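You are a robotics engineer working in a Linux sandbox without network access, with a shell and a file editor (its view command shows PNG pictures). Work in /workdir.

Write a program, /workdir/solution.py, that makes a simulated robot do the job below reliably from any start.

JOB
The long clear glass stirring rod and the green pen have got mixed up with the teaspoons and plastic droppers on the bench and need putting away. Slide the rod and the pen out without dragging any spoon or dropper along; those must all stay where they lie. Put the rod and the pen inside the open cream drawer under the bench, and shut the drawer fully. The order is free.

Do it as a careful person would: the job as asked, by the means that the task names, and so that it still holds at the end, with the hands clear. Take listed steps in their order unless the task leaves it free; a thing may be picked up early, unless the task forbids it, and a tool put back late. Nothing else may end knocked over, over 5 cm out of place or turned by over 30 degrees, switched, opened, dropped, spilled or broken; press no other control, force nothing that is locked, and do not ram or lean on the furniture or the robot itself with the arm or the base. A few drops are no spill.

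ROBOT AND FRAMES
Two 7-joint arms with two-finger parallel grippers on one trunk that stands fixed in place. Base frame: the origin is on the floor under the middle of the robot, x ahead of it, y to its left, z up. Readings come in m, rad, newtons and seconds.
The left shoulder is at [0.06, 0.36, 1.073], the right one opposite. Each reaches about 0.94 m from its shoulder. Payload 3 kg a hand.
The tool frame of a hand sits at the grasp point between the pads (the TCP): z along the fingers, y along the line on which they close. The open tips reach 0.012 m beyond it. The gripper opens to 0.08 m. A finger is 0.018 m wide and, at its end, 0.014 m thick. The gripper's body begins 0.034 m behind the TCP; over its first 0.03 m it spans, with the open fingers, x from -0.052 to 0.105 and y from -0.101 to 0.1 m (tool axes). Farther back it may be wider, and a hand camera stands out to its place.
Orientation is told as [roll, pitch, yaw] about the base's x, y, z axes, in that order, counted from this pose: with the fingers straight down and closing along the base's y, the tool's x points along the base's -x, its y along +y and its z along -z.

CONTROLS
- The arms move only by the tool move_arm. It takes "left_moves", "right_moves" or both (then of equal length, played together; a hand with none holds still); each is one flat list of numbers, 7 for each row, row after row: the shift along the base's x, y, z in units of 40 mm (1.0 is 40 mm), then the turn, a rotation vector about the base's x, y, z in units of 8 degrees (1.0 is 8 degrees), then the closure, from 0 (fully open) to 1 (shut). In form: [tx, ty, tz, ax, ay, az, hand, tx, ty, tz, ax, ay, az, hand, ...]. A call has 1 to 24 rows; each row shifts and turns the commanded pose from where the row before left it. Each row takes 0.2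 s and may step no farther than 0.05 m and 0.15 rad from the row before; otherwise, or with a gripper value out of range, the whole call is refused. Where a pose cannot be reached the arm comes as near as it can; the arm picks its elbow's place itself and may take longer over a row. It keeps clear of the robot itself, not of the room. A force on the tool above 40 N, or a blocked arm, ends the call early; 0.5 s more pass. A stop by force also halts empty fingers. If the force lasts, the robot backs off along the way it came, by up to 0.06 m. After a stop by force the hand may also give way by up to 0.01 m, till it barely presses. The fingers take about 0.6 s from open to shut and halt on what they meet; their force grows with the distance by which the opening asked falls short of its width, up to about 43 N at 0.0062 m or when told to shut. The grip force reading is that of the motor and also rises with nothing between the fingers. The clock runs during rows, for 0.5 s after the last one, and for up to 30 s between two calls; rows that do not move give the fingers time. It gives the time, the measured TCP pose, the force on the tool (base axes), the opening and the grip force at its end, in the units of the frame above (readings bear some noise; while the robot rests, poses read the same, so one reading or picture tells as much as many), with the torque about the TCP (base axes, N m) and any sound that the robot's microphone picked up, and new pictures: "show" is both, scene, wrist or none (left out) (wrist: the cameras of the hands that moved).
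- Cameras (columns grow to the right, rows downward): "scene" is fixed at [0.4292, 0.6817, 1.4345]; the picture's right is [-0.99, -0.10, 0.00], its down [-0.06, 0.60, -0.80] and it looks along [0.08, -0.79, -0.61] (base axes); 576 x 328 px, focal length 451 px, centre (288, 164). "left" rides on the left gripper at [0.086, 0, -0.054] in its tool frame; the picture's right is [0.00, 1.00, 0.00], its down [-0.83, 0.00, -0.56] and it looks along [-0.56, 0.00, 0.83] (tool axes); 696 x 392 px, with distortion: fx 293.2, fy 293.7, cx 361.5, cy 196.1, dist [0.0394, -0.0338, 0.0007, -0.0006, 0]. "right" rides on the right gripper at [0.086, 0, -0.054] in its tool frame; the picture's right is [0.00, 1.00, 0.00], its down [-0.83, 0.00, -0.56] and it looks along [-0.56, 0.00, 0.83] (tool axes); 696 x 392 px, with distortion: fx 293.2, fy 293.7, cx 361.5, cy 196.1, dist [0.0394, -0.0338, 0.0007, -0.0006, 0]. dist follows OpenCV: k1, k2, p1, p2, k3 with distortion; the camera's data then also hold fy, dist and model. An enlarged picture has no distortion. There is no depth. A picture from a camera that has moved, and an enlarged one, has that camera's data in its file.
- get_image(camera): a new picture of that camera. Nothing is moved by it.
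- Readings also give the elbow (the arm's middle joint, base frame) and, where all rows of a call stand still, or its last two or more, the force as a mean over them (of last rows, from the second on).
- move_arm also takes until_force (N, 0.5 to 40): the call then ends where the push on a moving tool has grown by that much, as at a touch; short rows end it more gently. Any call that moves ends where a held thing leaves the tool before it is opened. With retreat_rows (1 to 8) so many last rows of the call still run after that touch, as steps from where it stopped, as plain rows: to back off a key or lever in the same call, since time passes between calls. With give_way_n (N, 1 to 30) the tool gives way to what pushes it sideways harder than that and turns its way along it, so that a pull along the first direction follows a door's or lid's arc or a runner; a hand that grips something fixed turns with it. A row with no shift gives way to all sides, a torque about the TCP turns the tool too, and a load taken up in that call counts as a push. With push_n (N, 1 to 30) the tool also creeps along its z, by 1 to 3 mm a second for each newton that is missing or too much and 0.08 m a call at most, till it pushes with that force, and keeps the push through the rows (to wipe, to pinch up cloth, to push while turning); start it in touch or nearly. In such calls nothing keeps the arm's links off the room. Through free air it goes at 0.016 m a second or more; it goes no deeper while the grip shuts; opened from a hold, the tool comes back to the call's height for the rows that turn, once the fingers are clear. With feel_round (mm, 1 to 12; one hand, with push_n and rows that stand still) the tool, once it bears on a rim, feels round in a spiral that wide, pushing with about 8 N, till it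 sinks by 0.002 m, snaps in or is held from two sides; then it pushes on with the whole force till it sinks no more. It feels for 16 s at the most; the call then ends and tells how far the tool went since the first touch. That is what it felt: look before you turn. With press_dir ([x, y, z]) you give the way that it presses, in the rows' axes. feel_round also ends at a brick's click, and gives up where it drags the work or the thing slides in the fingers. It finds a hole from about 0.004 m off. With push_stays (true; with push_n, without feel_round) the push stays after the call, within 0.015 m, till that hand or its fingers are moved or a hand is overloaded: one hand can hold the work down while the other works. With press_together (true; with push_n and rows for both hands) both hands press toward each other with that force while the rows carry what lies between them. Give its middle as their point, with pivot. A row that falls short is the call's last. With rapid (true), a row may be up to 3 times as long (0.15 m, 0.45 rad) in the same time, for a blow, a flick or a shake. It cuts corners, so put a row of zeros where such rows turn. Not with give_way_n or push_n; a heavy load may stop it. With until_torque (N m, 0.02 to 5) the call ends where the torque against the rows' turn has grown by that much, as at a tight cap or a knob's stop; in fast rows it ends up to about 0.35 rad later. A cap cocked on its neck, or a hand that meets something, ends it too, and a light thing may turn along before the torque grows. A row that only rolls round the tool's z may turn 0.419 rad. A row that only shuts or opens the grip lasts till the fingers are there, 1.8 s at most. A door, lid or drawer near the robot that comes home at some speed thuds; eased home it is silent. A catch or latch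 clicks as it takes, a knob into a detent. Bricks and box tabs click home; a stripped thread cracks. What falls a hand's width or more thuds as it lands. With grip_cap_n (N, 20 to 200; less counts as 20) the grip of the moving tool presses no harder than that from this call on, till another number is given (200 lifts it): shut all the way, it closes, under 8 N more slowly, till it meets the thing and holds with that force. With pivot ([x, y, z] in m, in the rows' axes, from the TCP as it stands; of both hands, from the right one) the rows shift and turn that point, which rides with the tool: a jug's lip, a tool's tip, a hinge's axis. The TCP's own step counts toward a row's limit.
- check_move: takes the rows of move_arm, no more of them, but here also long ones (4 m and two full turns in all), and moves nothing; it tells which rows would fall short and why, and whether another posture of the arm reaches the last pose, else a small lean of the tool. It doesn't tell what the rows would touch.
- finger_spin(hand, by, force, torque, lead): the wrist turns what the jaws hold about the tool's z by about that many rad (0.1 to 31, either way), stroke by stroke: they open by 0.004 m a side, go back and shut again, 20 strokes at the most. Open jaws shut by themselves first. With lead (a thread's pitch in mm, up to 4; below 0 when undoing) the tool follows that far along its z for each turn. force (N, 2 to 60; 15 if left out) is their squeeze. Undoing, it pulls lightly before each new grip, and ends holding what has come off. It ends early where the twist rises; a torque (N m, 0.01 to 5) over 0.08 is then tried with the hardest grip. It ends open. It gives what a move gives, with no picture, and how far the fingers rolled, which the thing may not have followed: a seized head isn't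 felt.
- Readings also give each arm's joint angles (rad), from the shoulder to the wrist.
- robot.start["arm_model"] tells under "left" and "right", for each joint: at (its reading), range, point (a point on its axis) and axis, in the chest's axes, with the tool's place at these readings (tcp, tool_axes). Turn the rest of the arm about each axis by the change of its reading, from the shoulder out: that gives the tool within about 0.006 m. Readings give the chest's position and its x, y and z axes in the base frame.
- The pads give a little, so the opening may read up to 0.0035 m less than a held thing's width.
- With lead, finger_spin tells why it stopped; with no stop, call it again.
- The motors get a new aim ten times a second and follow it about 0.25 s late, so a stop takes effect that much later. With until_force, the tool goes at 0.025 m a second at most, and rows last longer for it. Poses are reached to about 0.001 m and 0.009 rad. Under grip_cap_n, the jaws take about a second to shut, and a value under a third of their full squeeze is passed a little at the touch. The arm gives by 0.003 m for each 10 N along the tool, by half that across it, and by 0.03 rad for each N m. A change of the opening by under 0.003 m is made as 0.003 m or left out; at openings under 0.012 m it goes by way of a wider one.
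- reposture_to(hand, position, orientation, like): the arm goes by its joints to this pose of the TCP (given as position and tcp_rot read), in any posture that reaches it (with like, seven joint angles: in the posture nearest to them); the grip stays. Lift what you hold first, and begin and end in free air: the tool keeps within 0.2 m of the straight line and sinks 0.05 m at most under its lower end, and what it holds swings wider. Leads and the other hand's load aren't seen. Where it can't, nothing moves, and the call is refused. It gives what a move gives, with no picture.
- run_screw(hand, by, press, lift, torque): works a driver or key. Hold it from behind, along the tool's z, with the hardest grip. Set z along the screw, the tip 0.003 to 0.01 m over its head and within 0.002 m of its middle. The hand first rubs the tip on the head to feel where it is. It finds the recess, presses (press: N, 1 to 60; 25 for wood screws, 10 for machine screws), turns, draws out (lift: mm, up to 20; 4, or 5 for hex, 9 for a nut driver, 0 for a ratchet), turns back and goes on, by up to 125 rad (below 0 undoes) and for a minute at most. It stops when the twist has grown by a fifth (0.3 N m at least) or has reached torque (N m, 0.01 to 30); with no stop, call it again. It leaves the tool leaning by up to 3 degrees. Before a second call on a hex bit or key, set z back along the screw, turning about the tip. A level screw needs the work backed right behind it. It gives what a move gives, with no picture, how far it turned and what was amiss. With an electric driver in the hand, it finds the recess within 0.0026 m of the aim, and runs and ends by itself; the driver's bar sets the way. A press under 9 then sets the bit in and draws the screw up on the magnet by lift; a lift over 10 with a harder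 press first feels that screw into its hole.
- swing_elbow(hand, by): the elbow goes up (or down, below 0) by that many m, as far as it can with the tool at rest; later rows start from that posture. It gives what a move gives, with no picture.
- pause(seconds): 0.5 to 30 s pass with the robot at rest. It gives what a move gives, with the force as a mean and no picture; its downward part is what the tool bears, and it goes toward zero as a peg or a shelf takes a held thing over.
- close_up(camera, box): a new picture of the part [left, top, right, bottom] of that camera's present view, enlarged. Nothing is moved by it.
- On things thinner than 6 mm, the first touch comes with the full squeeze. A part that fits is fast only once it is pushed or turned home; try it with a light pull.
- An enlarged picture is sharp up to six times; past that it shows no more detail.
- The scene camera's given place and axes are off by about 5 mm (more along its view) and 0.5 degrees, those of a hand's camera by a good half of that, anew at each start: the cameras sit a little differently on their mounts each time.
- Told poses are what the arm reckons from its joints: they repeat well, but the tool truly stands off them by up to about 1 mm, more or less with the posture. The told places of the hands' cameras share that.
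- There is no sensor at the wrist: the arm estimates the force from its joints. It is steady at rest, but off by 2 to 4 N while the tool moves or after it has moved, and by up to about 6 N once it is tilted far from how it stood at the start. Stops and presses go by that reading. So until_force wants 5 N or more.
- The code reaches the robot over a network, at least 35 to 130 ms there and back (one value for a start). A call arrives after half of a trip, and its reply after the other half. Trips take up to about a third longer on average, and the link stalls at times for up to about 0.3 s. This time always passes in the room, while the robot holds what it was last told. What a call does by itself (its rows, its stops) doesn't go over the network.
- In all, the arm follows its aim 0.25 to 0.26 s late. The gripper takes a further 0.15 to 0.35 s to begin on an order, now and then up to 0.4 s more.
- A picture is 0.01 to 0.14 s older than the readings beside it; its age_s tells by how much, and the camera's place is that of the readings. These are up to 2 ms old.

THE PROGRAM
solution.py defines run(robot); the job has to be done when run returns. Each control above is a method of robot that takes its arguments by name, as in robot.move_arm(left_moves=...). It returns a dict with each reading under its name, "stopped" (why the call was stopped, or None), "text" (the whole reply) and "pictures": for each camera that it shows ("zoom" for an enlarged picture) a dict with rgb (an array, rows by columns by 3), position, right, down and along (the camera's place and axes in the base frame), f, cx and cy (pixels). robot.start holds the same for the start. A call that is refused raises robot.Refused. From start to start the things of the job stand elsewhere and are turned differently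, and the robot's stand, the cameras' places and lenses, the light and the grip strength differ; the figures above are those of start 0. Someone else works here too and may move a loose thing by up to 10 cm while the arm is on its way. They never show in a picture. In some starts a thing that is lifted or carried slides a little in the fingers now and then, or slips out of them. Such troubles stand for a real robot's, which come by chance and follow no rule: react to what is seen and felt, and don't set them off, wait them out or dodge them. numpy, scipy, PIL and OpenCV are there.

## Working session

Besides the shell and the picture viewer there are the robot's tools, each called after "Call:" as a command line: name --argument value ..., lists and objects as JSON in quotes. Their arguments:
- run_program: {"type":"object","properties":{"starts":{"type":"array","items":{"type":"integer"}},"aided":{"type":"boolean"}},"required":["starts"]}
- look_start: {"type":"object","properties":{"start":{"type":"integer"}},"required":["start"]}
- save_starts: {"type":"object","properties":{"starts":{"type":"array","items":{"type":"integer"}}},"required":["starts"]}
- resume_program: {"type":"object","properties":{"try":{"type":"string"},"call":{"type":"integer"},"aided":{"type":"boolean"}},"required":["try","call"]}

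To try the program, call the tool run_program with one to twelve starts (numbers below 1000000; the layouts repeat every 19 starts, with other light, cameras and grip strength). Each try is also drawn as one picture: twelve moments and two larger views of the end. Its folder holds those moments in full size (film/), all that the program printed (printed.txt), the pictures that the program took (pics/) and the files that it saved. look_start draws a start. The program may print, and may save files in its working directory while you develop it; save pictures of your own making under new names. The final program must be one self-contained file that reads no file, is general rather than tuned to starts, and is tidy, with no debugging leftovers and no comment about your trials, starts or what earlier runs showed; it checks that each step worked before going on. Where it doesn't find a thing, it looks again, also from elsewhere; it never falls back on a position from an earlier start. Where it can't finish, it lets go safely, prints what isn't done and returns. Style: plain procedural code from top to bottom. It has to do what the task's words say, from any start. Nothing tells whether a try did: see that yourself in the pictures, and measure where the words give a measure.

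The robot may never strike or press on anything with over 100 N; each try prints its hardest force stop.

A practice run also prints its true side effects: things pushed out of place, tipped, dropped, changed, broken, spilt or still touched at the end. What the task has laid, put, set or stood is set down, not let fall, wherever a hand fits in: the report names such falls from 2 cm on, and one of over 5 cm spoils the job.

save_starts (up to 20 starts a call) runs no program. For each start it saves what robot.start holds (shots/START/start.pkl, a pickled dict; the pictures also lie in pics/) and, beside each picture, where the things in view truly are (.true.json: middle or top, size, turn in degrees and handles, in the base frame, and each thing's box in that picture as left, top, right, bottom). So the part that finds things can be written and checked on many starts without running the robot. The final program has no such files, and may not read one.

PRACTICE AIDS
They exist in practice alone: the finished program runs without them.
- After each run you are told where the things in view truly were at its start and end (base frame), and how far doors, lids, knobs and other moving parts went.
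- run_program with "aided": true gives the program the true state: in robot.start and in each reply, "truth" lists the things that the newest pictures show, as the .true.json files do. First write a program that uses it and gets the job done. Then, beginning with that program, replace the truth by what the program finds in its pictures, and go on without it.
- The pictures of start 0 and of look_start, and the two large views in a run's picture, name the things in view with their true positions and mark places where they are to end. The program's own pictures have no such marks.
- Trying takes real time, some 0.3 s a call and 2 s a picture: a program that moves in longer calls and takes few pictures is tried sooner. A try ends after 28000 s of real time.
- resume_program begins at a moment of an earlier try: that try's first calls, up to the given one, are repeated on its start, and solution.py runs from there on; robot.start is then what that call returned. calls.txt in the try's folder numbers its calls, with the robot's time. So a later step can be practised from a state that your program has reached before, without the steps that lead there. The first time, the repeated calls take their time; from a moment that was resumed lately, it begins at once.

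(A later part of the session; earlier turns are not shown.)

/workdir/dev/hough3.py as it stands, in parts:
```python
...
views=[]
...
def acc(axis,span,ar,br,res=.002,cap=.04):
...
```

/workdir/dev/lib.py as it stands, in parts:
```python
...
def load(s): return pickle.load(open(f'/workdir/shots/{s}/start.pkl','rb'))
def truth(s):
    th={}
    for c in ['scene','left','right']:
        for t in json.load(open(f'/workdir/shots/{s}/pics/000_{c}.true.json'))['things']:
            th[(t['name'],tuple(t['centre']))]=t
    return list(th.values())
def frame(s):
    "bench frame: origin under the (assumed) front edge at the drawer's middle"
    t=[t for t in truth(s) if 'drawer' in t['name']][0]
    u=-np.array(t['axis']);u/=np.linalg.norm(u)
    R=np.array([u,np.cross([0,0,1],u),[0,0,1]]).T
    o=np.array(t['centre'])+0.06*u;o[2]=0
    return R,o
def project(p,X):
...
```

View /workdir/dev/r.png

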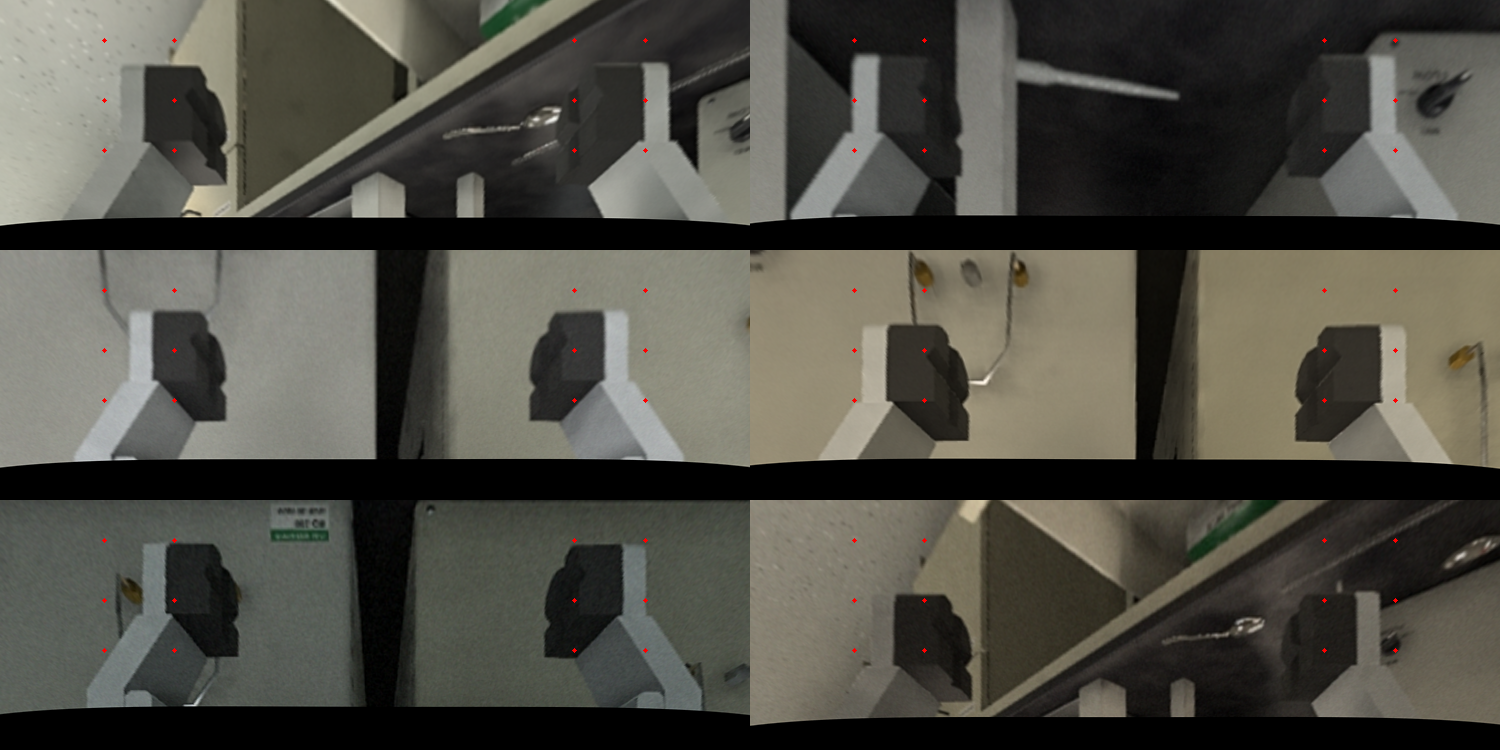

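Call:
save_starts --starts '[19,20,21,22,23,24,25,26,27,28,29,30,31,32,33,34,35,36,37,38]'

```text
shots/19: start.pkl, pics/000_scene.true.json, pics/000_right.true.json, pics/000_left.true.json
shots/20: start.pkl, pics/000_scene.true.json, pics/000_right.true.json, pics/000_left.true.json
shots/21: start.pkl, pics/000_scene.true.json, pics/000_right.true.json, pics/000_left.true.json
shots/22: start.pkl, pics/000_scene.true.json, pics/000_right.true.json, pics/000_left.true.json
shots/23: start.pkl, pics/000_scene.true.json, pics/000_right.true.json, pics/000_left.true.json
shots/24: start.pkl, pics/000_scene.true.json, pics/000_right.true.json, pics/000_left.true.json
shots/25: start.pkl, pics/000_scene.true.json, pics/000_right.true.json, pics/000_left.true.json
shots/26: start.pkl, pics/000_scene.true.json, pics/000_right.true.json, pics/000_left.true.json
shots/27: start.pkl, pics/000_scene.true.json, pics/000_right.true.json, pics/000_left.true.json
shots/28: start.pkl, pics/000_scene.true.json, pics/000_right.true.json, pics/000_left.true.json
shots/29: start.pkl, pics/000_scene.true.json, pics/000_right.true.json, pics/000_left.true.json
shots/30: start.pkl, pics/000_scene.true.json, pics/000_right.true.json, pics/000_left.true.json
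shots/31: start.pkl, pics/000_scene.true.json, pics/000_right.true.json, pics/000_left.true.json
shots/32: start.pkl, pics/000_scene.true.json, pics/000_right.true.json, pics/000_left.true.json
shots/33: start.pkl, pics/000_scene.true.json, pics/000_right.true.json, pics/000_left.true.json
shots/34: start.pkl, pics/000_scene.true.json, pics/000_right.true.json, pics/000_left.true.json
shots/35: start.pkl, pics/000_scene.true.json, pics/000_right.true.json, pics/000_left.true.json
shots/36: start.pkl, pics/000_scene.true.json, pics/000_right.true.json, pics/000_left.true.json
shots/37: start.pkl, pics/000_scene.true.json, pics/000_right.true.json, pics/000_left.true.json
shots/38: start.pkl, pics/000_scene.true.json, pics/000_right.true.json, pics/000_left.true.json
```

Call:
save_starts --starts '[39,40,41,42,43,44,45,46,47,48,49,50,51,52,53,54,55,56,57,58]'

```text
shots/39: start.pkl, pics/000_scene.true.json, pics/000_right.true.json, pics/000_left.true.json
shots/40: start.pkl, pics/000_scene.true.json, pics/000_right.true.json, pics/000_left.true.json
shots/41: start.pkl, pics/000_scene.true.json, pics/000_right.true.json, pics/000_left.true.json
shots/42: start.pkl, pics/000_scene.true.json, pics/000_right.true.json, pics/000_left.true.json
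shots/43: start.pkl, pics/000_scene.true.json, pics/000_right.true.json, pics/000_left.true.json
shots/44: start.pkl, pics/000_scene.true.json, pics/000_right.true.json, pics/000_left.true.json
shots/45: start.pkl, pics/000_scene.true.json, pics/000_right.true.json, pics/000_left.true.json
shots/46: start.pkl, pics/000_scene.true.json, pics/000_right.true.json, pics/000_left.true.json
shots/47: start.pkl, pics/000_scene.true.json, pics/000_right.true.json, pics/000_left.true.json
shots/48: start.pkl, pics/000_scene.true.json, pics/000_right.true.json, pics/000_left.true.json
shots/49: start.pkl, pics/000_scene.true.json, pics/000_right.true.json, pics/000_left.true.json
shots/50: start.pkl, pics/000_scene.true.json, pics/000_right.true.json, pics/000_left.true.json
shots/51: start.pkl, pics/000_scene.true.json, pics/000_right.true.json, pics/000_left.true.json
shots/52: start.pkl, pics/000_scene.true.json, pics/000_right.true.json, pics/000_left.true.json
shots/53: start.pkl, pics/000_scene.true.json, pics/000_right.true.json, pics/000_left.true.json
shots/54: start.pkl, pics/000_scene.true.json, pics/000_right.true.json, pics/000_left.true.json
shots/55: start.pkl, pics/000_scene.true.json, pics/000_right.true.json, pics/000_left.true.json
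shots/56: start.pkl, pics/000_scene.true.json, pics/000_right.true.json, pics/000_left.true.json
shots/57: start.pkl, pics/000_scene.true.json, pics/000_right.true.json, pics/000_left.true.json
shots/58: start.pkl, pics/000_scene.true.json, pics/000_right.true.json, pics/000_left.true.json
```

Call:
save_starts --starts '[59,60,61,62,63,64,65,66,67,68,69,70,71,72,73,74,75]'

```text
shots/59: start.pkl, pics/000_scene.true.json, pics/000_right.true.json, pics/000_left.true.json
shots/60: start.pkl, pics/000_scene.true.json, pics/000_right.true.json, pics/000_left.true.json
shots/61: start.pkl, pics/000_scene.true.json, pics/000_right.true.json, pics/000_left.true.json
shots/62: start.pkl, pics/000_scene.true.json, pics/000_right.true.json, pics/000_left.true.json
shots/63: start.pkl, pics/000_scene.true.json, pics/000_right.true.json, pics/000_left.true.json
shots/64: start.pkl, pics/000_scene.true.json, pics/000_right.true.json, pics/000_left.true.json
shots/65: start.pkl, pics/000_scene.true.json, pics/000_right.true.json, pics/000_left.true.json
shots/66: start.pkl, pics/000_scene.true.json, pics/000_right.true.json, pics/000_left.true.json
shots/67: start.pkl, pics/000_scene.true.json, pics/000_right.true.json, pics/000_left.true.json
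shots/68: start.pkl, pics/000_scene.true.json, pics/000_right.true.json, pics/000_left.true.json
shots/69: start.pkl, pics/000_scene.true.json, pics/000_right.true.json, pics/000_left.true.json
shots/70: start.pkl, pics/000_scene.true.json, pics/000_right.true.json, pics/000_left.true.json
shots/71: start.pkl, pics/000_scene.true.json, pics/000_right.true.json, pics/000_left.true.json
shots/72: start.pkl, pics/000_scene.true.json, pics/000_right.true.json, pics/000_left.true.json
shots/73: start.pkl, pics/000_scene.true.json, pics/000_right.true.json, pics/000_left.true.json
shots/74: start.pkl, pics/000_scene.true.json, pics/000_right.true.json, pics/000_left.true.json
shots/75: start.pkl, pics/000_scene.true.json, pics/000_right.true.json, pics/000_left.true.json
```

```bash
cd /workdir/dev; cat > a4.py <<'E'
from lib import *
from scipy.spatial.transform import Rotation as Rot
DOWN=np.diag([-1.,1,-1])
def corners(p,tcp,R,w):
    res=.0002;out=[]
    g=np.log(p['rgb'].astype('f4').mean(2)+15)
    k=np.zeros((2,141,141),'f4')  # rows: z down, cols: |y|
    cv2.line(k[0],(70,12),(70,66),1,1);cv2.line(k[1],(66,74),(40,100),1,1)
    for side in (-1,1):
        Y,Z=np.meshgrid(w/2+.008+np.arange(-140,141)*res,-.007-np.arange(-140,141)*res)
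        X=np.stack([np.full_like(Y,.009),side*Y,Z],-1)
        px,ok=project(p,X@R.T+tcp)
        im=cv2.remap(g,(px[...,0]-.5).astype('f4'),(px[...,1]-.5).astype('f4'),cv2.INTER_CUBIC,borderMode=cv2.BORDER_REPLICATE)
        im=cv2.GaussianBlur(im,(0,0),2)
        gy=np.gradient(im,axis=1);gz=np.gradient(im,axis=0)
        a=cv2.matchTemplate(gy,k[0]/k[0].sum(),cv2.TM_CCORR);b=cv2.matchTemplate((gy+gz)*.7071,k[1]/k[1].sum(),cv2.TM_CCORR)
        sc=np.sqrt(np.maximum(a,0)*np.maximum(b,0))
        i,j=np.unravel_index(sc.argmax(),sc.shape)
        out.append((X[i+70,j+70],sc.max()))
    return out
if __name__=='__main__':
  A=[]
  for s in range(76):
    d=load(s)
    for h in ['left','right']:
        p=d['pictures'][h]
        # tool pose that goes with the told camera
        al,ri,dn=p['along'],p['right'],p['down'];a=np.radians(34.2)
        R=np.array([-np.sin(a)*al-np.cos(a)*dn,ri,np.cos(a)*al-np.sin(a)*dn]).T
        tcp=p['position']-R@[.086,0,-.054]
        c=corners(p,tcp,R,.08)
        A.append([*c[0][0][1:],*c[1][0][1:],c[0][1],c[1][1],*(tcp-d[h+'_position'])@R,p['f'],p['cx']])
  A=np.array(A);np.set_printoptions(precision=4,suppress=True,linewidth=150)
  print(A.mean(0));print(A.std(0));print(A.min(0));print(A.max(0));print(np.sort(A[:,1]-A[:,3])[[0,1,2,-3,-2,-1]])
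  print(A[0::2].mean(0));print(A[1::2].mean(0))
E
python3 a4.py; python3 - <<'E'
import sys;sys.path.insert(0,'/workdir/dev')
from lib import *
for s in (0,19,38,57,1,20): 
    d=load(s);print(s,d['left_position'],d['right_position'],d['pictures']['scene']['position'],[(t['name'][:3],t['centre']) for t in truth(s) if t['name'] in('pen','stirring rod')])
E
```

```text
[ -0.0489  -0.0048   0.0493  -0.0048   0.1666   0.179    0.0002   0.      -0.0004 293.2    361.5   ]
[0.0024 0.0026 0.0023 0.0025 0.0152 0.0109 0.0006 0.0006 0.0007 0.     0.    ]
[ -0.0552  -0.0146   0.0446  -0.0142   0.11     0.1472  -0.0011  -0.0012  -0.0016 293.2    361.5   ]
[ -0.0422   0.0008   0.0548   0.0008   0.1966   0.2074   0.0014   0.0013   0.0009 293.2    361.5   ]
[-0.0008 -0.0006 -0.0006  0.0008  0.0008  0.001 ]
[ -0.0489  -0.0045   0.049   -0.0045   0.1729   0.1773   0.0001   0.       0.0002 293.2    361.5   ]
[ -0.049   -0.0052   0.0497  -0.0052   0.1603   0.1807   0.0003   0.      -0.001  293.2    361.5   ]
0 [0.4938, 0.1556, 1.009] [0.5151, -0.3092, 1.045] [0.4292 0.6817 1.4345] [('sti', [0.72, -0.068, 0.803]), ('pen', [0.712, 0.158, 0.805])]
19 [0.5265, 0.1412, 1.0519] [0.5007, -0.3025, 1.0375] [0.6738 0.7187 1.3918] [('sti', [0.72, -0.068, 0.803]), ('pen', [0.712, 0.158, 0.805])]
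38 [0.571, 0.2156, 1.0728] [0.5556, -0.2611, 1.0329] [0.0663 0.5938 1.3252] [('sti', [0.72, -0.068, 0.803]), ('pen', [0.712, 0.158, 0.805])]
57 [0.5318, 0.2193, 1.0933] [0.536, -0.3212, 1.0534] [0.3649 0.9186 1.6783] [('sti', [0.72, -0.068, 0.803]), ('pen', [0.712, 0.158, 0.805])]
1 [0.4149, 0.4059, 0.9879] [0.4088, -0.0357, 1.0505] [ 0.8906 -0.3675  1.453 ] [('sti', [0.772, 0.228, 0.803]), ('pen', [0.443, 0.433, 0.805])]
20 [0.3899, 0.2886, 1.0026] [0.6668, -0.0307, 0.9992] [ 0.989  -0.5047  1.7828] [('sti', [0.772, 0.228, 0.803]), ('pen', [0.443, 0.433, 0.805])]
```

```bash
cd /workdir/dev; cat > calib_views.py <<'E'
from a4 import *
from scipy.optimize import least_squares
V=[]
for s in range(76):
    d=load(s);Rb,o=frame(s)
    for h in ['left','right']:
        p=d['pictures'][h]
        al,ri,dn=p['along'],p['right'],p['down'];a=np.radians(34.2)
        R=np.array([-np.sin(a)*al-np.cos(a)*dn,ri,np.cos(a)*al-np.sin(a)*dn]).T
        tcp=p['position']-R@[.086,0,-.054]
        c=corners(p,tcp,R,.08)
        seen=project(p,np.array([c[0][0],c[1][0]])@R.T+tcp)[0]
        nom=np.array([[.009,-.0491,-.0048],[.009,.0491,-.0048]])@R.T+tcp
        e=least_squares(lambda e:(project(p,nom-e)[0]-seen).ravel(),np.zeros(3),x_scale=.001).x
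        p['position']=p['position']+e;p['e']=e
        V.append((Rb,o,p,h,s))
E_=np.array([v[2]['e'] for v in V]);print(E_.mean(0),E_.std(0),np.abs(E_).max(0))
pickle.dump(V,open('views.pkl','wb'))
E
python3 calib_views.py
cat > a5.py <<'E'
import hough3,pickle,cv2,numpy as np
from hough3 import acc
sc=[v for v in hough3.views if v[3]=='scene']
V=pickle.load(open('views.pkl','rb'))[:100]
for R,o,p,h,s in V:
    g=np.log(cv2.GaussianBlur(p['rgb'].astype('f4').mean(2),(0,0),.7)+25)
    p['gx']=cv2.Sobel(g,cv2.CV_32F,1,0)/8;p['gy']=cv2.Sobel(g,cv2.CV_32F,0,1)/8
hough3.views[:]=[v[:4] for v in V]+sc
k=dict(res=.001,cap=.15)
acc(1,(-.15,.15),(-.24,-.18),(.68,.76),**k)
acc(1,(.3,.6),(-.02,.05),(.71,.82),**k)
acc(0,(-.18,-.03),(.18,.25),(.67,.72),**k)
acc(0,(-.18,-.03),(-.25,-.18),(.67,.72),**k)
acc(0,(-.218,-.205),(.22,.27),(.70,.74),**k)
acc(2,(.82,.9),(.14,.19),(.04,.08),**k)
acc(2,(.82,.9),(.14,.19),(.34,.43),**k)
acc(2,(.82,.9),(.11,.17),(-.23,-.17),**k)
acc(2,(.82,.9),(.01,.11),(-.37,-.27),**k)
acc(1,(.1,.33),(.14,.19),(.78,.83),**k)
acc(1,(.45,.65),(.14,.19),(.78,.83),**k)
acc(1,(-.15,.15),(-.22,-.17),(.55,.62),**k)
E
python3 a5.py | cut -c1-200
```

```text
[-2.68778980e-05 -2.07707287e-04 -2.25966361e-05] [0.00243818 0.00172014 0.00302728] [0.00673262 0.0050516  0.01195254]
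axis 1 (-0.15, 0.15) (-0.201,0.721|1.00) (-0.199,0.689|0.79) (-0.219,0.721|0.73)
axis 1 (0.3, 0.6) (0.004,0.773|1.00) (0.026,0.725|0.96) (0.020,0.733|0.94) (0.037,0.712|0.94) (-0.001,0.801|0.77) (0.036,0.735|0.61)
axis 0 (-0.18, -0.03) (0.223,0.692|1.00) (0.218,0.699|0.93)
axis 0 (-0.18, -0.03) (-0.223,0.693|1.00)
axis 0 (-0.218, -0.205) (0.245,0.721|1.00)
axis 2 (0.82, 0.9) (0.164,0.061|1.00)
axis 2 (0.82, 0.9) (0.164,0.366|1.00) (0.171,0.411|0.81)
axis 2 (0.82, 0.9) (0.132,-0.220|1.00) (0.159,-0.189|0.96) (0.130,-0.188|0.55)
axis 2 (0.82, 0.9) (0.030,-0.346|1.00) (0.091,-0.289|0.97)
axis 1 (0.1, 0.33) (0.159,0.810|1.00)
axis 1 (0.45, 0.65) (0.168,0.811|1.00)
axis 1 (-0.15, 0.15) (-0.194,0.620|1.00) (-0.193,0.594|0.98) (-0.194,0.612|0.98) (-0.192,0.578|0.96) (-0.191,0.557|0.92) (-0.214,0.551|0.65) (-0.216,0.615|0.64) (-0.204,0.620|0.58) (-0.220,0.579|0.55)
```

```bash
mkdir -p /workdir/dev/parts; cd /workdir/dev/parts; cat > 10_head.py <<'E'
"""Put the glass stirring rod and the green pen into the drawer and shut it.

Places are reckoned in the bench frame, which is found in the pictures: its
origin is on the floor under the bench's front edge, at the drawer's middle;
u runs into the bench, v to the left along the edge and z up.
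"""
import cv2
import numpy as np
from scipy.optimize import least_squares, minimize
from scipy.spatial.transform import Rotation

HANDS = ("left", "right")

# The furniture, as boxes (u0, u1, v0, v1, z0, z1) in the bench frame.
BENCH_Z = 0.80
BENCH_TOP = (0.0, 0.75, -2.0, 2.0, 0.775, BENCH_Z)
ON_BENCH = [
    (0.16, 0.60, 0.06, 0.367, 0.81, 1.24),      # grey instrument
    (0.17, 0.60, 0.41, 0.80, 0.81, 1.29),       # cream instrument
    (0.13, 0.16, -0.22, -0.188, 0.80, 1.33),    # shelf posts
    (0.13, 0.16, 0.87, 0.90, 0.80, 1.33),
    (0.03, 0.09, -0.348, -0.288, 0.80, 1.16),   # leg of the stand
]
OVER_BENCH = [
    (0.132, 0.16, 0.083, 0.113, 0.845, 0.875),  # flow dial
    (0.134, 0.16, 0.208, 0.292, 0.874, 0.98),   # tube loops
    (0.14, 0.17, 0.55, 0.69, 0.874, 1.05),
    (0.125, 0.16, 0.29, 0.37, 1.07, 1.16),      # gauge
    (0.11, 0.70, -0.23, 0.91, 1.32, 2.0),       # shelf
    (0.02, 0.70, -1.2, -0.288, 0.80, 2.0),      # stand
]
UNDER_BENCH = (0.02, 0.70, -2.0, 2.0, 0.733, 0.775)

# The drawer. u is told for the shut drawer, whose front has its face at FRONT_U.
FRONT_U, FRONT_THICK, FRONT_TOP, FRONT_HALF = 0.03, 0.019, 0.722, 0.245
INSIDE_U, INSIDE_HALF, FLOOR_Z, WALL_TOP = 0.058, 0.21, 0.5825, 0.694
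STOCK_U = 0.33                                  # the boxes at its back begin here
HANDLE_U, HANDLE_Z = -0.009, 0.662

# The robot, in its base frame and in the tool frame.
PLATE = (-0.20, 0.18, -0.49, 0.49, 0.69, 0.74)
SHOULDER = {"left": np.array([0.06, 0.36, 1.073]), "right": np.array([0.06, -0.36, 1.073])}
FINGERS_DOWN = np.diag([-1.0, 1.0, -1.0])
TIP = 0.012
PAD_CORNER = np.array([0.009, 0.0091, -0.0048])  # y counted from the pad's face


class Trouble(Exception):
    """A step could not be done."""


E
cat > 20_camera.py <<'E'
# ---------------------------------------------------------------- geometry

def turn_z(angle):
    return Rotation.from_euler("z", angle).as_matrix()


def project(picture, points):
    """Pixels of points, and whether they lie in the picture."""
    offset = np.asarray(points, float) - picture["position"]
    depth = offset @ picture["along"]
    x = offset @ picture["right"] / np.maximum(depth, 1e-3)
    y = offset @ picture["down"] / np.maximum(depth, 1e-3)
    r2 = np.minimum(x * x + y * y, 3.0)
    k1, k2, p1, p2, k3 = picture["dist"]
    gain = 1 + r2 * (k1 + r2 * (k2 + r2 * k3))
    column = picture["cx"] + picture["f"] * (x * gain + 2 * p1 * x * y + p2 * (r2 + 2 * x * x))
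    row = picture["cy"] + picture["fy"] * (y * gain + p1 * (r2 + 2 * y * y) + 2 * p2 * x * y)
    height, width = picture["rgb"].shape[:2]
    seen = (depth > 0.01) & (r2 < 2.2)
    seen &= (column > 2) & (column < width - 2) & (row > 2) & (row < height - 2)
    return np.stack([column, row], -1), seen


def sample(image, pixels):
    """The image's values at pixels, which come as a 2-D array of (column, row)."""
    pixels = (pixels - 0.5).astype(np.float32)
    return cv2.remap(image, pixels[..., 0], pixels[..., 1], cv2.INTER_LINEAR,
                     borderMode=cv2.BORDER_REPLICATE)


def hidden(picture, points, boxes, grow=0.0):
    """Whether one of the boxes stands between the camera and each point."""
    way = points - picture["position"]
    inverse = 1 / np.where(np.abs(way) < 1e-9, 1e-9, way)
    blocked = np.zeros(points.shape[:-1], bool)
    for box in boxes:
        low = (np.array(box[0::2]) - grow - picture["position"]) * inverse
        high = (np.array(box[1::2]) + grow - picture["position"]) * inverse
        enter = np.minimum(low, high).max(-1)
        leave = np.maximum(low, high).min(-1)
        blocked |= (enter < leave) & (leave > 0) & (enter < 1)
    return blocked


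# ---------------------------------------------------------------- cameras

def told_pose(reply, hand):
    """The tool's place and axes in the base frame."""
    axes = Rotation.from_euler("xyz", reply[hand + "_tcp_rot"]).as_matrix() @ FINGERS_DOWN
    return np.array(reply[hand + "_position"]), axes


def read_picture(reply, hand, mount_error):
    """A hand's picture in the base frame, with the part that the fingers leave free."""
    picture = dict(reply["pictures"][hand])
    place, axes = told_pose(reply, hand)
    picture["position"] = picture["position"] + axes @ mount_error
    picture.setdefault("fy", picture["f"])
    picture.setdefault("dist", np.zeros(5))
    picture["log"] = np.log(picture["rgb"].astype(np.float32).mean(2) + 15)
    covered = np.zeros(picture["log"].shape, np.uint8)
    outline = [(-0.002, 0.013), (0.016, 0.013), (0.017, -0.005), (0.029, -0.02),
               (0.03, -0.034), (-0.002, -0.034)]
    for side in (-1, 1):
        finger = [(x, side * (reply[hand + "_opening"] / 2 + y), z)
                  for x in (-0.012, 0.012) for y, z in outline]
        pixels = project(picture, place + np.array(finger) @ axes.T)[0]
        cv2.fillConvexPoly(covered, cv2.convexHull(pixels.astype(np.int32)), 1)
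    picture["free"] = (1 - covered).astype(np.float32)
    return picture


def camera_mount_error(reply, hand):
    """How far the camera sits off its told place (tool axes), by the pads' corners."""
    picture = read_picture(reply, hand, np.zeros(3))
    place, axes = told_pose(reply, hand)
    straight, slanted = np.zeros((2, 141, 141), np.float32)
    cv2.line(straight, (70, 12), (70, 66), 1 / 55)
    cv2.line(slanted, (66, 74), (40, 100), 1 / 27)
    outward, back = np.meshgrid(*[np.arange(-140, 141) * 0.0002] * 2)
    expected, found = [], []
    for side in (-1, 1):
        corner = (PAD_CORNER + [0, reply[hand + "_opening"] / 2, 0]) * [1, side, 1]
        patch = corner + np.stack([0 * back, side * outward, -back], -1)
        pixels = project(picture, place + patch @ axes.T)[0]
        down, across = np.gradient(cv2.GaussianBlur(sample(picture["log"], pixels), (0, 0), 2))
        fit = (np.maximum(cv2.matchTemplate(across, straight, cv2.TM_CCORR), 0)
               * np.maximum(cv2.matchTemplate(across + down, slanted, cv2.TM_CCORR), 0))
        row, column = np.unravel_index(fit.argmax(), fit.shape)
        expected.append(place + axes @ corner)
        found.append(pixels[row + 70, column + 70])
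    fit = least_squares(lambda e: (project(picture, expected - axes @ e)[0] - found).ravel(),
                        np.zeros(3), x_scale=0.001)
    trusted = np.abs(fit.fun).max() < 3 and np.linalg.norm(fit.x) < 0.016
    return fit.x if trusted else np.zeros(3)


def in_frame(picture, frame):
    """The same picture with its camera told in the frame (x, y, yaw)."""
    axes = turn_z(frame[2])
    moved = {key: picture[key] @ axes for key in ("right", "down", "along")}
    moved["position"] = (picture["position"] - [frame[0], frame[1], 0]) @ axes
    return {**picture, **moved}


def look_up(picture, image, points):
    """The image's values at points in space, and whether they are in free view."""
    pixels, seen = project(picture, points)
    return sample(image, pixels), seen & (sample(picture["free"], pixels) > 0.99)


def level_grid(us, vs, z):
    u, v = np.meshgrid(us, vs, indexing="ij")
    return np.stack([u, v, np.full_like(u, z)], -1)


E
cat > 30_bench.py <<'E'
# ---------------------------------------------------------------- finding the furniture

def find_bench_edge(pictures):
    """A frame on the line where the dark bench top begins."""
    best = (-np.inf, None)
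    us, vs = np.arange(0.2, 1.0, 0.004), np.arange(-0.9, 0.9, 0.02)
    for yaw in np.radians(np.arange(-70, 70.1, 1.0)):
        score = np.zeros(len(us) - 6)
        for picture in pictures:
            turned = in_frame(picture, (0, 0, yaw))
            light, seen = look_up(turned, picture["log"], level_grid(us, vs, BENCH_TOP[4]))
            step = np.clip(light[:-6] - light[6:], -0.8, 0.8) + np.clip(
                light[2:-4] - light[4:-2], -0.8, 0.8)
            score += (step * (seen[:-6] & seen[6:])).sum(1)
        if score.max() > best[0]:
            u = us[score.argmax() + 3]
            best = (score.max(), np.array([u * np.cos(yaw), u * np.sin(yaw), yaw]))
    return best[1]


def slide_frame(frame, v):
    return frame + [-v * np.sin(frame[2]), v * np.cos(frame[2]), 0]


def outline_match(pictures, frame):
    """How well the light furniture and the dark bench top lie where the frame puts them."""
    grid = level_grid(np.arange(0.02, 0.4, 0.012), np.arange(-0.3, 0.85, 0.008), BENCH_Z)
    lights, covers = [], []
    for picture in pictures:
        picture = in_frame(picture, frame)
        light, seen = look_up(picture, picture["log"], grid)
        if seen.sum() > 50:
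            lights.append(light[seen] - np.percentile(light[seen], 20))
            covers.append(hidden(picture, grid[seen], ON_BENCH))
    if not lights or np.concatenate(covers).std() < 0.2:
        return 0.0
    return np.corrcoef(np.minimum(np.concatenate(lights), 0.8), np.concatenate(covers))[0, 1]


def edge_contrast(picture, image, points, to_light):
    """The summed step in brightness across edge points, toward their light side."""
    blocked = hidden(picture, points, ON_BENCH + [BENCH_TOP], grow=-0.003)
    light, seen = look_up(picture, image, np.stack([points + to_light, points - to_light]))
    return ((light[0] - light[1]) * (seen.all(0) & ~blocked)).sum()


def refine_frame(pictures, frame):
    """Fit the frame to the bench's edge and to the outlines of what stands on it."""
    along, up = np.arange(-0.5, 0.8, 0.01), np.arange(0.82, 0.95, 0.004)
    edges = [((0.001, v, 0.775), (-1, 0, -1)) for v in along]
    edges += [((0.16, v, 0.81), (1, 0, 1)) for v in along if 0.07 < v < 0.36]
    edges += [((0.17, v, 0.81), (1, 0, 1)) for v in along if 0.42 < v < 0.79]
    for u, v, side in ((0.163, 0.061, 1), (0.163, 0.366, -1), (0.172, 0.411, 1),
                       (0.131, -0.22, 1), (0.159, -0.189, -1)):
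        edges += [((u, v, z), (0, side, 0)) for z in up]
    points, to_light = np.array(edges).transpose(1, 0, 2)
    for blur, reach in ((3.0, 0.004), (1.0, 0.001)):
        images = [cv2.GaussianBlur(picture["log"], (0, 0), blur) for picture in pictures]

        def misfit(trial):
            return -sum(edge_contrast(in_frame(picture, trial), image, points, to_light * reach)
                        for picture, image in zip(pictures, images))

        simplex = frame + np.vstack([np.zeros(3), np.diag([1, 1, 2]) * 2 * reach])
        frame = minimize(misfit, frame, method="Nelder-Mead",
                         options={"initial_simplex": simplex, "xatol": 1e-4, "fatol": 0.1}).x
    return frame


def fit_bench(pictures):
    """The bench frame (x, y, yaw) that the pictures show, and how well it fits (0 to 1)."""
    edge = find_bench_edge(pictures)
    frames = [slide_frame(edge, v) for v in np.arange(-0.7, 0.7, 0.008)]
    frame = refine_frame(pictures, max(frames, key=lambda f: outline_match(pictures, f)))
    return frame, outline_match(pictures, frame)


E
cd ..; cat > build.py <<'E'
import glob
src=''.join(open(f).read() for f in sorted(glob.glob('/workdir/dev/parts/*.py')))
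open('/workdir/dev/sol.py','w').write(src)
E
python3 build.py; cat > t_bench.py <<'E'
import lib,sol,numpy as np,time,sys
E=[]
for s in range(76):
    d=lib.load(s);R,o=lib.frame(s);t=time.time()
    me={h:sol.camera_mount_error(d,h) for h in sol.HANDS}
    pics=[sol.read_picture(d,h,me[h]) for h in sol.HANDS]
    f,q=sol.fit_bench(pics)
    e=(np.array([f[0],f[1],0])-o)@R
    E.append([e[0]*1e3,e[1]*1e3,np.degrees(f[2]-np.arctan2(R[1,0],R[0,0])),q,time.time()-t])
    if abs(e[0])>.003 or abs(e[1])>.004 or q<.7 or min(np.abs(me[h]).max() for h in me)==0: print(s,np.round(E[-1],2),me)
E=np.array(E);np.set_printoptions(precision=2,suppress=True);print(E.mean(0),E.std(0),E.min(0),E.max(0))
E
python3 t_bench.py
```

```text
2 [ 3.01 -0.74  0.08  0.77  2.52] {'left': array([0.000318  , 0.0017061 , 0.00280975]), 'right': array([-0.00125293,  0.00102228, -0.00342229])}
3 [ 3.45 -1.63  0.41  0.79  3.12] {'left': array([-0.00274336,  0.00367965,  0.00115575]), 'right': array([-7.14096359e-07,  2.48984591e-04,  7.00587776e-04])}
7 [ 2.38 -3.36  0.41  0.7   3.06] {'left': array([-0.0033356 , -0.00028344, -0.00020358]), 'right': array([-0.00030607, -0.0004007 ,  0.00099818])}
9 [ 4.48 -0.86  0.03  0.74  2.46] {'left': array([ 0.00016007, -0.00019559, -0.00190295]), 'right': array([-0.00167682,  0.0051993 ,  0.0038398 ])}
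10 [ 4.48 -1.81  0.06  0.74  1.77] {'left': array([-0.00433885, -0.00333787,  0.0030993 ]), 'right': array([-0.00107603,  0.00159204,  0.00248055])}
11 [ 0.6  -1.71 -0.17  0.66  3.34] {'left': array([ 0.00031513, -0.00205691,  0.00211076]), 'right': array([-0.00183422,  0.0004562 ,  0.00266183])}
19 [3.03 0.61 0.21 0.79 2.18] {'left': array([-0.00155475,  0.00166643,  0.00078641]), 'right': array([0.00128119, 0.00131702, 0.00038757])}
20 [ 3.76 -0.4   0.28  0.63  2.55] {'left': array([ 0.00160291, -0.0003896 , -0.00060624]), 'right': array([ 0.00131409, -0.00458482,  0.00342372])}
22 [ 3.04 -0.08  0.46  0.71  2.69] {'left': array([ 0.00143036, -0.0010287 , -0.00438226]), 'right': array([ 1.06372530e-05, -2.85231552e-03,  2.69525000e-03])}
24 [ 3.08 -1.   -0.18  0.66  2.9 ] {'left': array([-5.13582232e-03, -2.41822800e-06,  4.64673546e-03]), 'right': array([-0.00558866, -0.0003138 ,  0.0017569 ])}
26 [ 3.84  2.41 -0.04  0.76  1.41] {'left': array([ 0.00064013,  0.00110863, -0.00121067]), 'right': array([0.00274177, 0.00149908, 0.00451546])}
27 [ 3.35 -0.68  0.27  0.74  1.38] {'left': array([ 0.00126944,  0.00020873, -0.00629917]), 'right': array([ 0.00313773, -0.0007704 , -0.00295877])}
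28 [ 3.1  -2.24  0.31  0.77  1.54] {'left': array([-0.00392034,  0.00205011,  0.00294434]), 'right': array([ 0.00110588,  0.00060006, -0.0001177 ])}
29 [ 1.51 -0.71  0.24  0.66  2.91] {'left': array([ 0.00143353,  0.00040999, -0.00173309]), 'right': array([-0.00215766, -0.00026081,  0.00168516])}
30 [ 1.53 -1.97  0.37  0.66  3.07] {'left': array([ 0.00292647, -0.00102176, -0.00581691]), 'right': array([ 0.00129011, -0.00264081, -0.00083269])}
32 [ 3.39 -0.98  0.22  0.79  1.79] {'left': array([-0.00031319,  0.00184424,  0.00388565]), 'right': array([-3.90778475e-03,  3.90468511e-05,  5.26918612e-03])}
34 [ 3.26 -0.49  0.03  0.72  2.92] {'left': array([-0.00015588,  0.00049983, -0.00389172]), 'right': array([ 0.00398287, -0.0010257 , -0.00509293])}
36 [ 1.86 -4.11  0.74  0.7   2.64] {'left': array([ 0.00400125,  0.0013158 , -0.00219086]), 'right': array([-0.0039767 ,  0.00076267,  0.0131488 ])}
39 [ 3.3  -3.41  0.56  0.78  2.26] {'left': array([-0.00275024, -0.00112578, -0.00241898]), 'right': array([-0.00108373, -0.00048313,  0.00129157])}
40 [ 3.25 -0.24 -0.07  0.73  2.92] {'left': array([ 0.00429415, -0.00256056, -0.00062237]), 'right': array([ 0.00111839, -0.00076042, -0.00082413])}
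46 [ 0.87 -0.51  0.14  0.7   1.64] {'left': array([ 3.60809372e-03, -3.28008520e-05, -1.03045793e-03]), 'right': array([-0.00183754, -0.00080238,  0.00373446])}
47 [ 3.87 -0.87  0.08  0.77  2.91] {'left': array([ 0.00078553, -0.00237216, -0.00221885]), 'right': array([ 0.00162123,  0.00164579, -0.00328637])}
49 [ 4.19 -1.17 -0.05  0.71  3.31] {'left': array([ 0.00015872,  0.00036078, -0.0062125 ]), 'right': array([-0.00530468,  0.00022252,  0.0028548 ])}
55 [ 3.58  1.36 -0.01  0.64  1.41] {'left': array([ 6.24851516e-04, -3.92308940e-03,  5.10739610e-06]), 'right': array([ 0.00297599, -0.00224722, -0.0022317 ])}
58 [ 3.89 -2.02  0.42  0.76  1.53] {'left': array([-0.00393183, -0.0020889 ,  0.00150315]), 'right': array([-0.00283499,  0.00156611,  0.00149133])}
60 [ 3.99 -0.4   0.35  0.66  3.01] {'left': array([-0.00154529, -0.00485035,  0.00029088]), 'right': array([ 0.00327102, -0.00013648,  0.00038123])}
62 [ 0.77 -1.59 -0.11  0.63  2.97] {'left': array([-0.00061629, -0.00108827,  0.00257641]), 'right': array([-0.00047205,  0.00053833, -0.00337114])}
68 [ 2.47 -1.24  0.22  0.7   1.02] {'left': array([-0.0009159 ,  0.00039386, -0.00197899]), 'right': array([ 0.00164378, -0.00414639,  0.0043535 ])}
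71 [ 4.1  -4.27  0.64  0.8   1.12] {'left': array([-0.00016031,  0.00143997, -0.00418764]), 'right': array([ 0.00113015,  0.00108711, -0.00204825])}
74 [ 3.44 -3.98  0.41  0.75  1.26] {'left': array([-0.00094091,  0.00020581,  0.00197207]), 'right': array([0.0034035 , 0.00105244, 0.00214045])}
[ 2.02 -0.76  0.15  0.75  2.28] [1.25 1.43 0.19 0.05 0.72] [-0.96 -4.27 -0.26  0.63  0.81] [4.48 2.41 0.74 0.84 3.34]
```

```bash
cd /workdir/dev/parts; sed -i 's/((0.001, v, 0.775), (-1, 0, -1))/((0.004, v, 0.775), (-1, 0, -1))/' 30_bench.py
cat > 50_room.py <<'E'
# ---------------------------------------------------------------- room for the arm
# A pose is (u, v, z, yaw, pitch). At yaw 0 the fingers close along the bench's edge
# and the camera faces the bench; below pitch 0 the fingers point toward the bench.

def pose_axes(pose):
    return Rotation.from_euler("yz", [pose[4], pose[3]]).as_matrix() @ FINGERS_DOWN


def to_base(job, points):
    return points @ turn_z(job["frame"][2]).T + [*job["frame"][:2], 0]


def to_bench(job, points):
    return (points - [*job["frame"][:2], 0]) @ turn_z(job["frame"][2])


def changed(pose, **parts):
    pose = np.array(pose, float)
    for name, value in parts.items():
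        pose[("u", "v", "z", "yaw", "pitch").index(name)] = value
    return pose


def subdivide(poses, step, turn):
    """The poses after the first, with more between them so that no step is too long."""
    fine = []
    for a, b in zip(poses, poses[1:]):
        count = max(np.linalg.norm(b[:3] - a[:3]) / step, np.linalg.norm(b[3:] - a[3:]) / turn)
        fine += list(np.linspace(a, b, max(1, int(np.ceil(count))) + 1)[1:])
    return fine


def box_balls(box, radius, spacing):
    """Balls (x, y, z, radius) that line a box from inside."""
    ticks = [np.linspace(a + radius, b - radius, 2 + int((b - a - 2 * radius) / spacing))
             for a, b in zip(box[0::2], box[1::2])]
    points = np.stack(np.meshgrid(*ticks), -1).reshape(-1, 3)
    outer = ((points == points.min(0)) | (points == points.max(0))).any(1)
    return np.c_[points[outer], np.full(outer.sum(), radius)]


HAND_BALLS = np.vstack([
    box_balls((-0.032, 0.032, -0.101, 0.101, -0.10, -0.034), 0.008, 0.018),  # body
    box_balls((-0.052, -0.03, -0.02, 0.02, -0.075, -0.034), 0.004, 0.018),   # its back
    box_balls((0.065, 0.112, -0.023, 0.023, -0.088, -0.036), 0.008, 0.018),  # camera
    box_balls((-0.035, 0.035, -0.088, 0.088, -0.16, -0.10), 0.02, 0.025),    # flange
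    [(0, 0, z, 0.048) for z in np.arange(-0.25, -0.11, 0.02)],               # wrist
])


def wrist_place(job, hand, pose):
    """The point where the forearm ends, and the shoulder, in the bench frame."""
    shoulder, pointing = to_bench(job, SHOULDER[hand]), pose_axes(pose)[:, 2]
    top = pose[:3] - 0.207 * pointing
    back = shoulder + [0, 0, 0.3] - top
    back -= (back @ pointing) * pointing
    return top + 0.088 * back / np.linalg.norm(back), shoulder


def strain(job, hand, pose):
    """0 for an easy pose; 1 and more where the arm or its last joint nears its limit."""
    wrist, shoulder = wrist_place(job, hand, pose)
    way = pose[:3] - shoulder
    roll = (pose[3] - np.arctan2(way[1], way[0])) * (1 if hand == "left" else -1)
    return max(0, (np.linalg.norm(wrist - shoulder) - 0.62) / 0.085,
               (roll - 1.4) / 0.5, (-3.0 - roll) / 0.5)


def drawer_boxes(out):
    """The parts of the drawer when it stands out by that much."""
    front = FRONT_U - out
    return [(front, front + FRONT_THICK, -FRONT_HALF, FRONT_HALF, 0.55, FRONT_TOP),
            (front, INSIDE_U - out, -INSIDE_HALF, INSIDE_HALF, 0.55, WALL_TOP),
            (front, 0.5, INSIDE_HALF, INSIDE_HALF + 0.014, 0.55, WALL_TOP),
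            (front, 0.5, -INSIDE_HALF - 0.014, -INSIDE_HALF, 0.55, WALL_TOP),
            (STOCK_U - out, 0.5, -INSIDE_HALF, INSIDE_HALF, 0.55, 0.645)]


def gap_to_boxes(balls, boxes):
    boxes = np.array(boxes)
    outside = np.maximum(boxes[:, 0::2] - balls[:, None, :3], balls[:, None, :3] - boxes[:, 1::2])
    distance = np.linalg.norm(np.maximum(outside, 0), axis=2) + np.minimum(outside.max(2), 0)
    return (distance.min(1) - balls[:, 3]).min()


def clearance(job, hand, poses, out=None):
    """The least gap between the furniture and the hand, wrist or forearm at these poses."""
    boxes = ON_BENCH + OVER_BENCH + [BENCH_TOP, UNDER_BENCH]
    boxes = boxes + drawer_boxes(job["drawer_out"] if out is None else out)
    least = np.inf
    for pose in poses:
        wrist, shoulder = wrist_place(job, hand, pose)
        forearm = shoulder + [0, 0, 0.3] - wrist
        forearm /= np.linalg.norm(forearm)
        inward = np.cross([0, 0, 1], forearm) * (1 if hand == "left" else -1)
        arm = [(*(wrist + along * forearm + aside * inward), 0.057)
               for along in (0, 0.08, 0.16) for aside in (0, 0.07)]
        tool = np.c_[pose[:3] + HAND_BALLS[:, :3] @ pose_axes(pose).T, HAND_BALLS[:, 3]]
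        balls = np.vstack([tool, arm])
        in_base = np.c_[to_base(job, balls[:, :3]), balls[:, 3]]
        least = min(least, gap_to_boxes(balls, boxes), gap_to_boxes(in_base, [PLATE]))
    return least


E
cat > 60_move.py <<'E'
# ---------------------------------------------------------------- moving

def present_pose(job, hand):
    """The hand's pose, with its yaw counted the way the wrist has turned."""
    place, axes = told_pose(job["now"], hand)
    axes = turn_z(job["frame"][2]).T @ axes
    yaw = np.arctan2(-axes[0, 1], axes[1, 1])
    yaw += 2 * np.pi * np.round((job["yaw"][hand] - yaw) / (2 * np.pi))
    pitch = np.arctan2(-axes[2, 0], -axes[2, 2])
    return np.array([*to_bench(job, place), yaw, -pitch])


def rows_for(job, hand, poses, openings):
    """One row for each pose, counted from where the hand is."""
    place, axes = told_pose(job["now"], hand)
    rows = []
    for pose, opening in zip(poses, openings):
        next_place, next_axes = to_base(job, pose[:3]), turn_z(job["frame"][2]) @ pose_axes(pose)
        turn = Rotation.from_matrix(next_axes @ axes.T).as_rotvec(degrees=True)
        rows.append([*(next_place - place) / 0.04, *turn / 8, np.clip(1 - opening / 0.08, 0, 1)])
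        place, axes = next_place, next_axes
    return np.array(rows)


def play(job, hand, rows, **options):
    """Run the rows, in as many calls as it takes; tell why they were stopped, if so."""
    for first in range(0, len(rows), 24):
        flat = rows[first:first + 24].ravel().tolist()
        job["now"] = job["robot"].move_arm(**{hand + "_moves": flat}, **options)
        job["yaw"][hand] = present_pose(job, hand)[3]
        if job["now"]["stopped"]:
            return job["now"]["stopped"]
    return None


def move(job, hand, poses, step=0.04, **options):
    """Go through the poses; tell why the move was stopped, if so."""
    fine = subdivide([present_pose(job, hand), *poses], step, 0.12)
    fine.append(fine[-1])
    rows = rows_for(job, hand, fine, [job["opening"][hand]] * len(fine))
    return play(job, hand, rows, **options)


def arrive(job, hand, poses, step=0.04):
    """Go through the poses in free air, and check that the hand got there."""
    stopped = move(job, hand, poses, step)
    miss = present_pose(job, hand) - poses[-1]
    if stopped or np.linalg.norm(miss[:3]) > 0.008 or np.abs(miss[3:]).max() > 0.06:
        raise Trouble(f"the {hand} hand did not get where it was sent ({stopped})")


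def set_fingers(job, hand, opening, by=0.08):
    """Open or shut the fingers, by that much for each row, and tell how wide they are."""
    widths = np.arange(job["now"][hand + "_opening"] - by, max(opening, 0.015), -by)
    rows = np.zeros((len(widths) + 4, 7))
    rows[:, 6] = np.clip(1 - np.r_[widths, [opening] * 4] / 0.08, 0, 1)
    job["opening"][hand] = opening
    play(job, hand, rows)
    return job["now"][hand + "_opening"]


def in_reach(job, hand, poses):
    """Whether the robot says that the hand can go through the poses."""
    fine = subdivide([present_pose(job, hand), *poses], 1.0, 1.5)
    rows = rows_for(job, hand, fine, [job["opening"][hand]] * len(fine))
    reply = job["robot"].check_move(**{hand + "_moves": rows.ravel().tolist()})
    return "fall short" not in reply["text"]


def route(job, hand, start, goal):
    """Poses that lead from start to goal clear of the furniture, or None."""
    def way_out(pose, height):
        raised = changed(pose, z=max(pose[2], BENCH_Z + 0.04))
        back = changed(raised, u=min(pose[0], -0.03))
        return [raised, back, changed(back, z=max(raised[2], height), pitch=0)]

    needed = min(0.02, clearance(job, hand, [start, goal]) - 0.002)
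    ways = [[goal]] if min(start[2], goal[2]) > BENCH_Z + 0.035 else []
    ways += [way_out(start, height) + way_out(goal, height)[::-1] + [goal]
             for height in (0.87, 0.95)]
    for way in ways:
        if clearance(job, hand, subdivide([start, *way], 0.015, 0.12)) >= needed:
            return way
    return None


def travel(job, hand, goal):
    way = route(job, hand, present_pose(job, hand), goal)
    if way is None:
        raise Trouble(f"the {hand} hand has no clear way")
    arrive(job, hand, way)


def park(job, hand):
    """Bring the hand to rest beside the robot, clear of the work."""
    place = to_bench(job, SHOULDER[hand] * [0, 1.25, 0] + [0.33, 0, 1.05])
    goal = np.array([*place, -job["frame"][2], 0])
    if np.linalg.norm(present_pose(job, hand) - goal) > 0.03:
        travel(job, hand, goal)


def use_hand(job, hand):
    """Clear the other hand away for this one."""
    park(job, HANDS[1 - HANDS.index(hand)])


def look(job, hand):
    """A new picture of the hand's camera, in the bench frame."""
    reply = {**job["now"], "pictures": job["robot"].get_image(camera=hand)["pictures"]}
    return in_frame(read_picture(reply, hand, job["mount_error"][hand]), job["frame"])


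E
cd ..; python3 build.py; cat sol.py - > ../solution.py <<'E'
import pickle
def run(robot):
    st=robot.start
    job={'robot':robot,'now':st,'opening':{h:.08 for h in HANDS},'drawer_out':.25}
    job['mount_error']={h:camera_mount_error(st,h) for h in HANDS}
    job['frame'],q=fit_bench([read_picture(st,h,job['mount_error'][h]) for h in HANDS])
    job['yaw']={h:-job['frame'][2] for h in HANDS}
    print(job['frame'],q,[present_pose(job,h) for h in HANDS])
    data=[]
    for hand,pose in [('right',(-.03,-.05,1.0,0,-.12)),('left',(-.03,.38,1.0,0,-.12)),('left',(-.03,.13,1.0,0,-.12)),('left',(-.2,.05,.97,0,.15))]:
        pose=np.array(pose,float)
        print(hand,pose,strain(job,hand,pose),clearance(job,hand,[pose]))
        if strain(job,hand,pose)>1: continue
        use_hand(job,hand);travel(job,hand,pose)
        r=robot.get_image(camera=hand)
        print(np.round(present_pose(job,hand),3),job['now'][hand+'_joint angles'],[k for k in r][:5])
        data.append(({**job['now'],'pictures':r['pictures'],'truth':r['truth']},hand))
    pickle.dump((job['frame'],job['mount_error'],data),open('survey.pkl','wb'))
E
```

```text
(no output)
```

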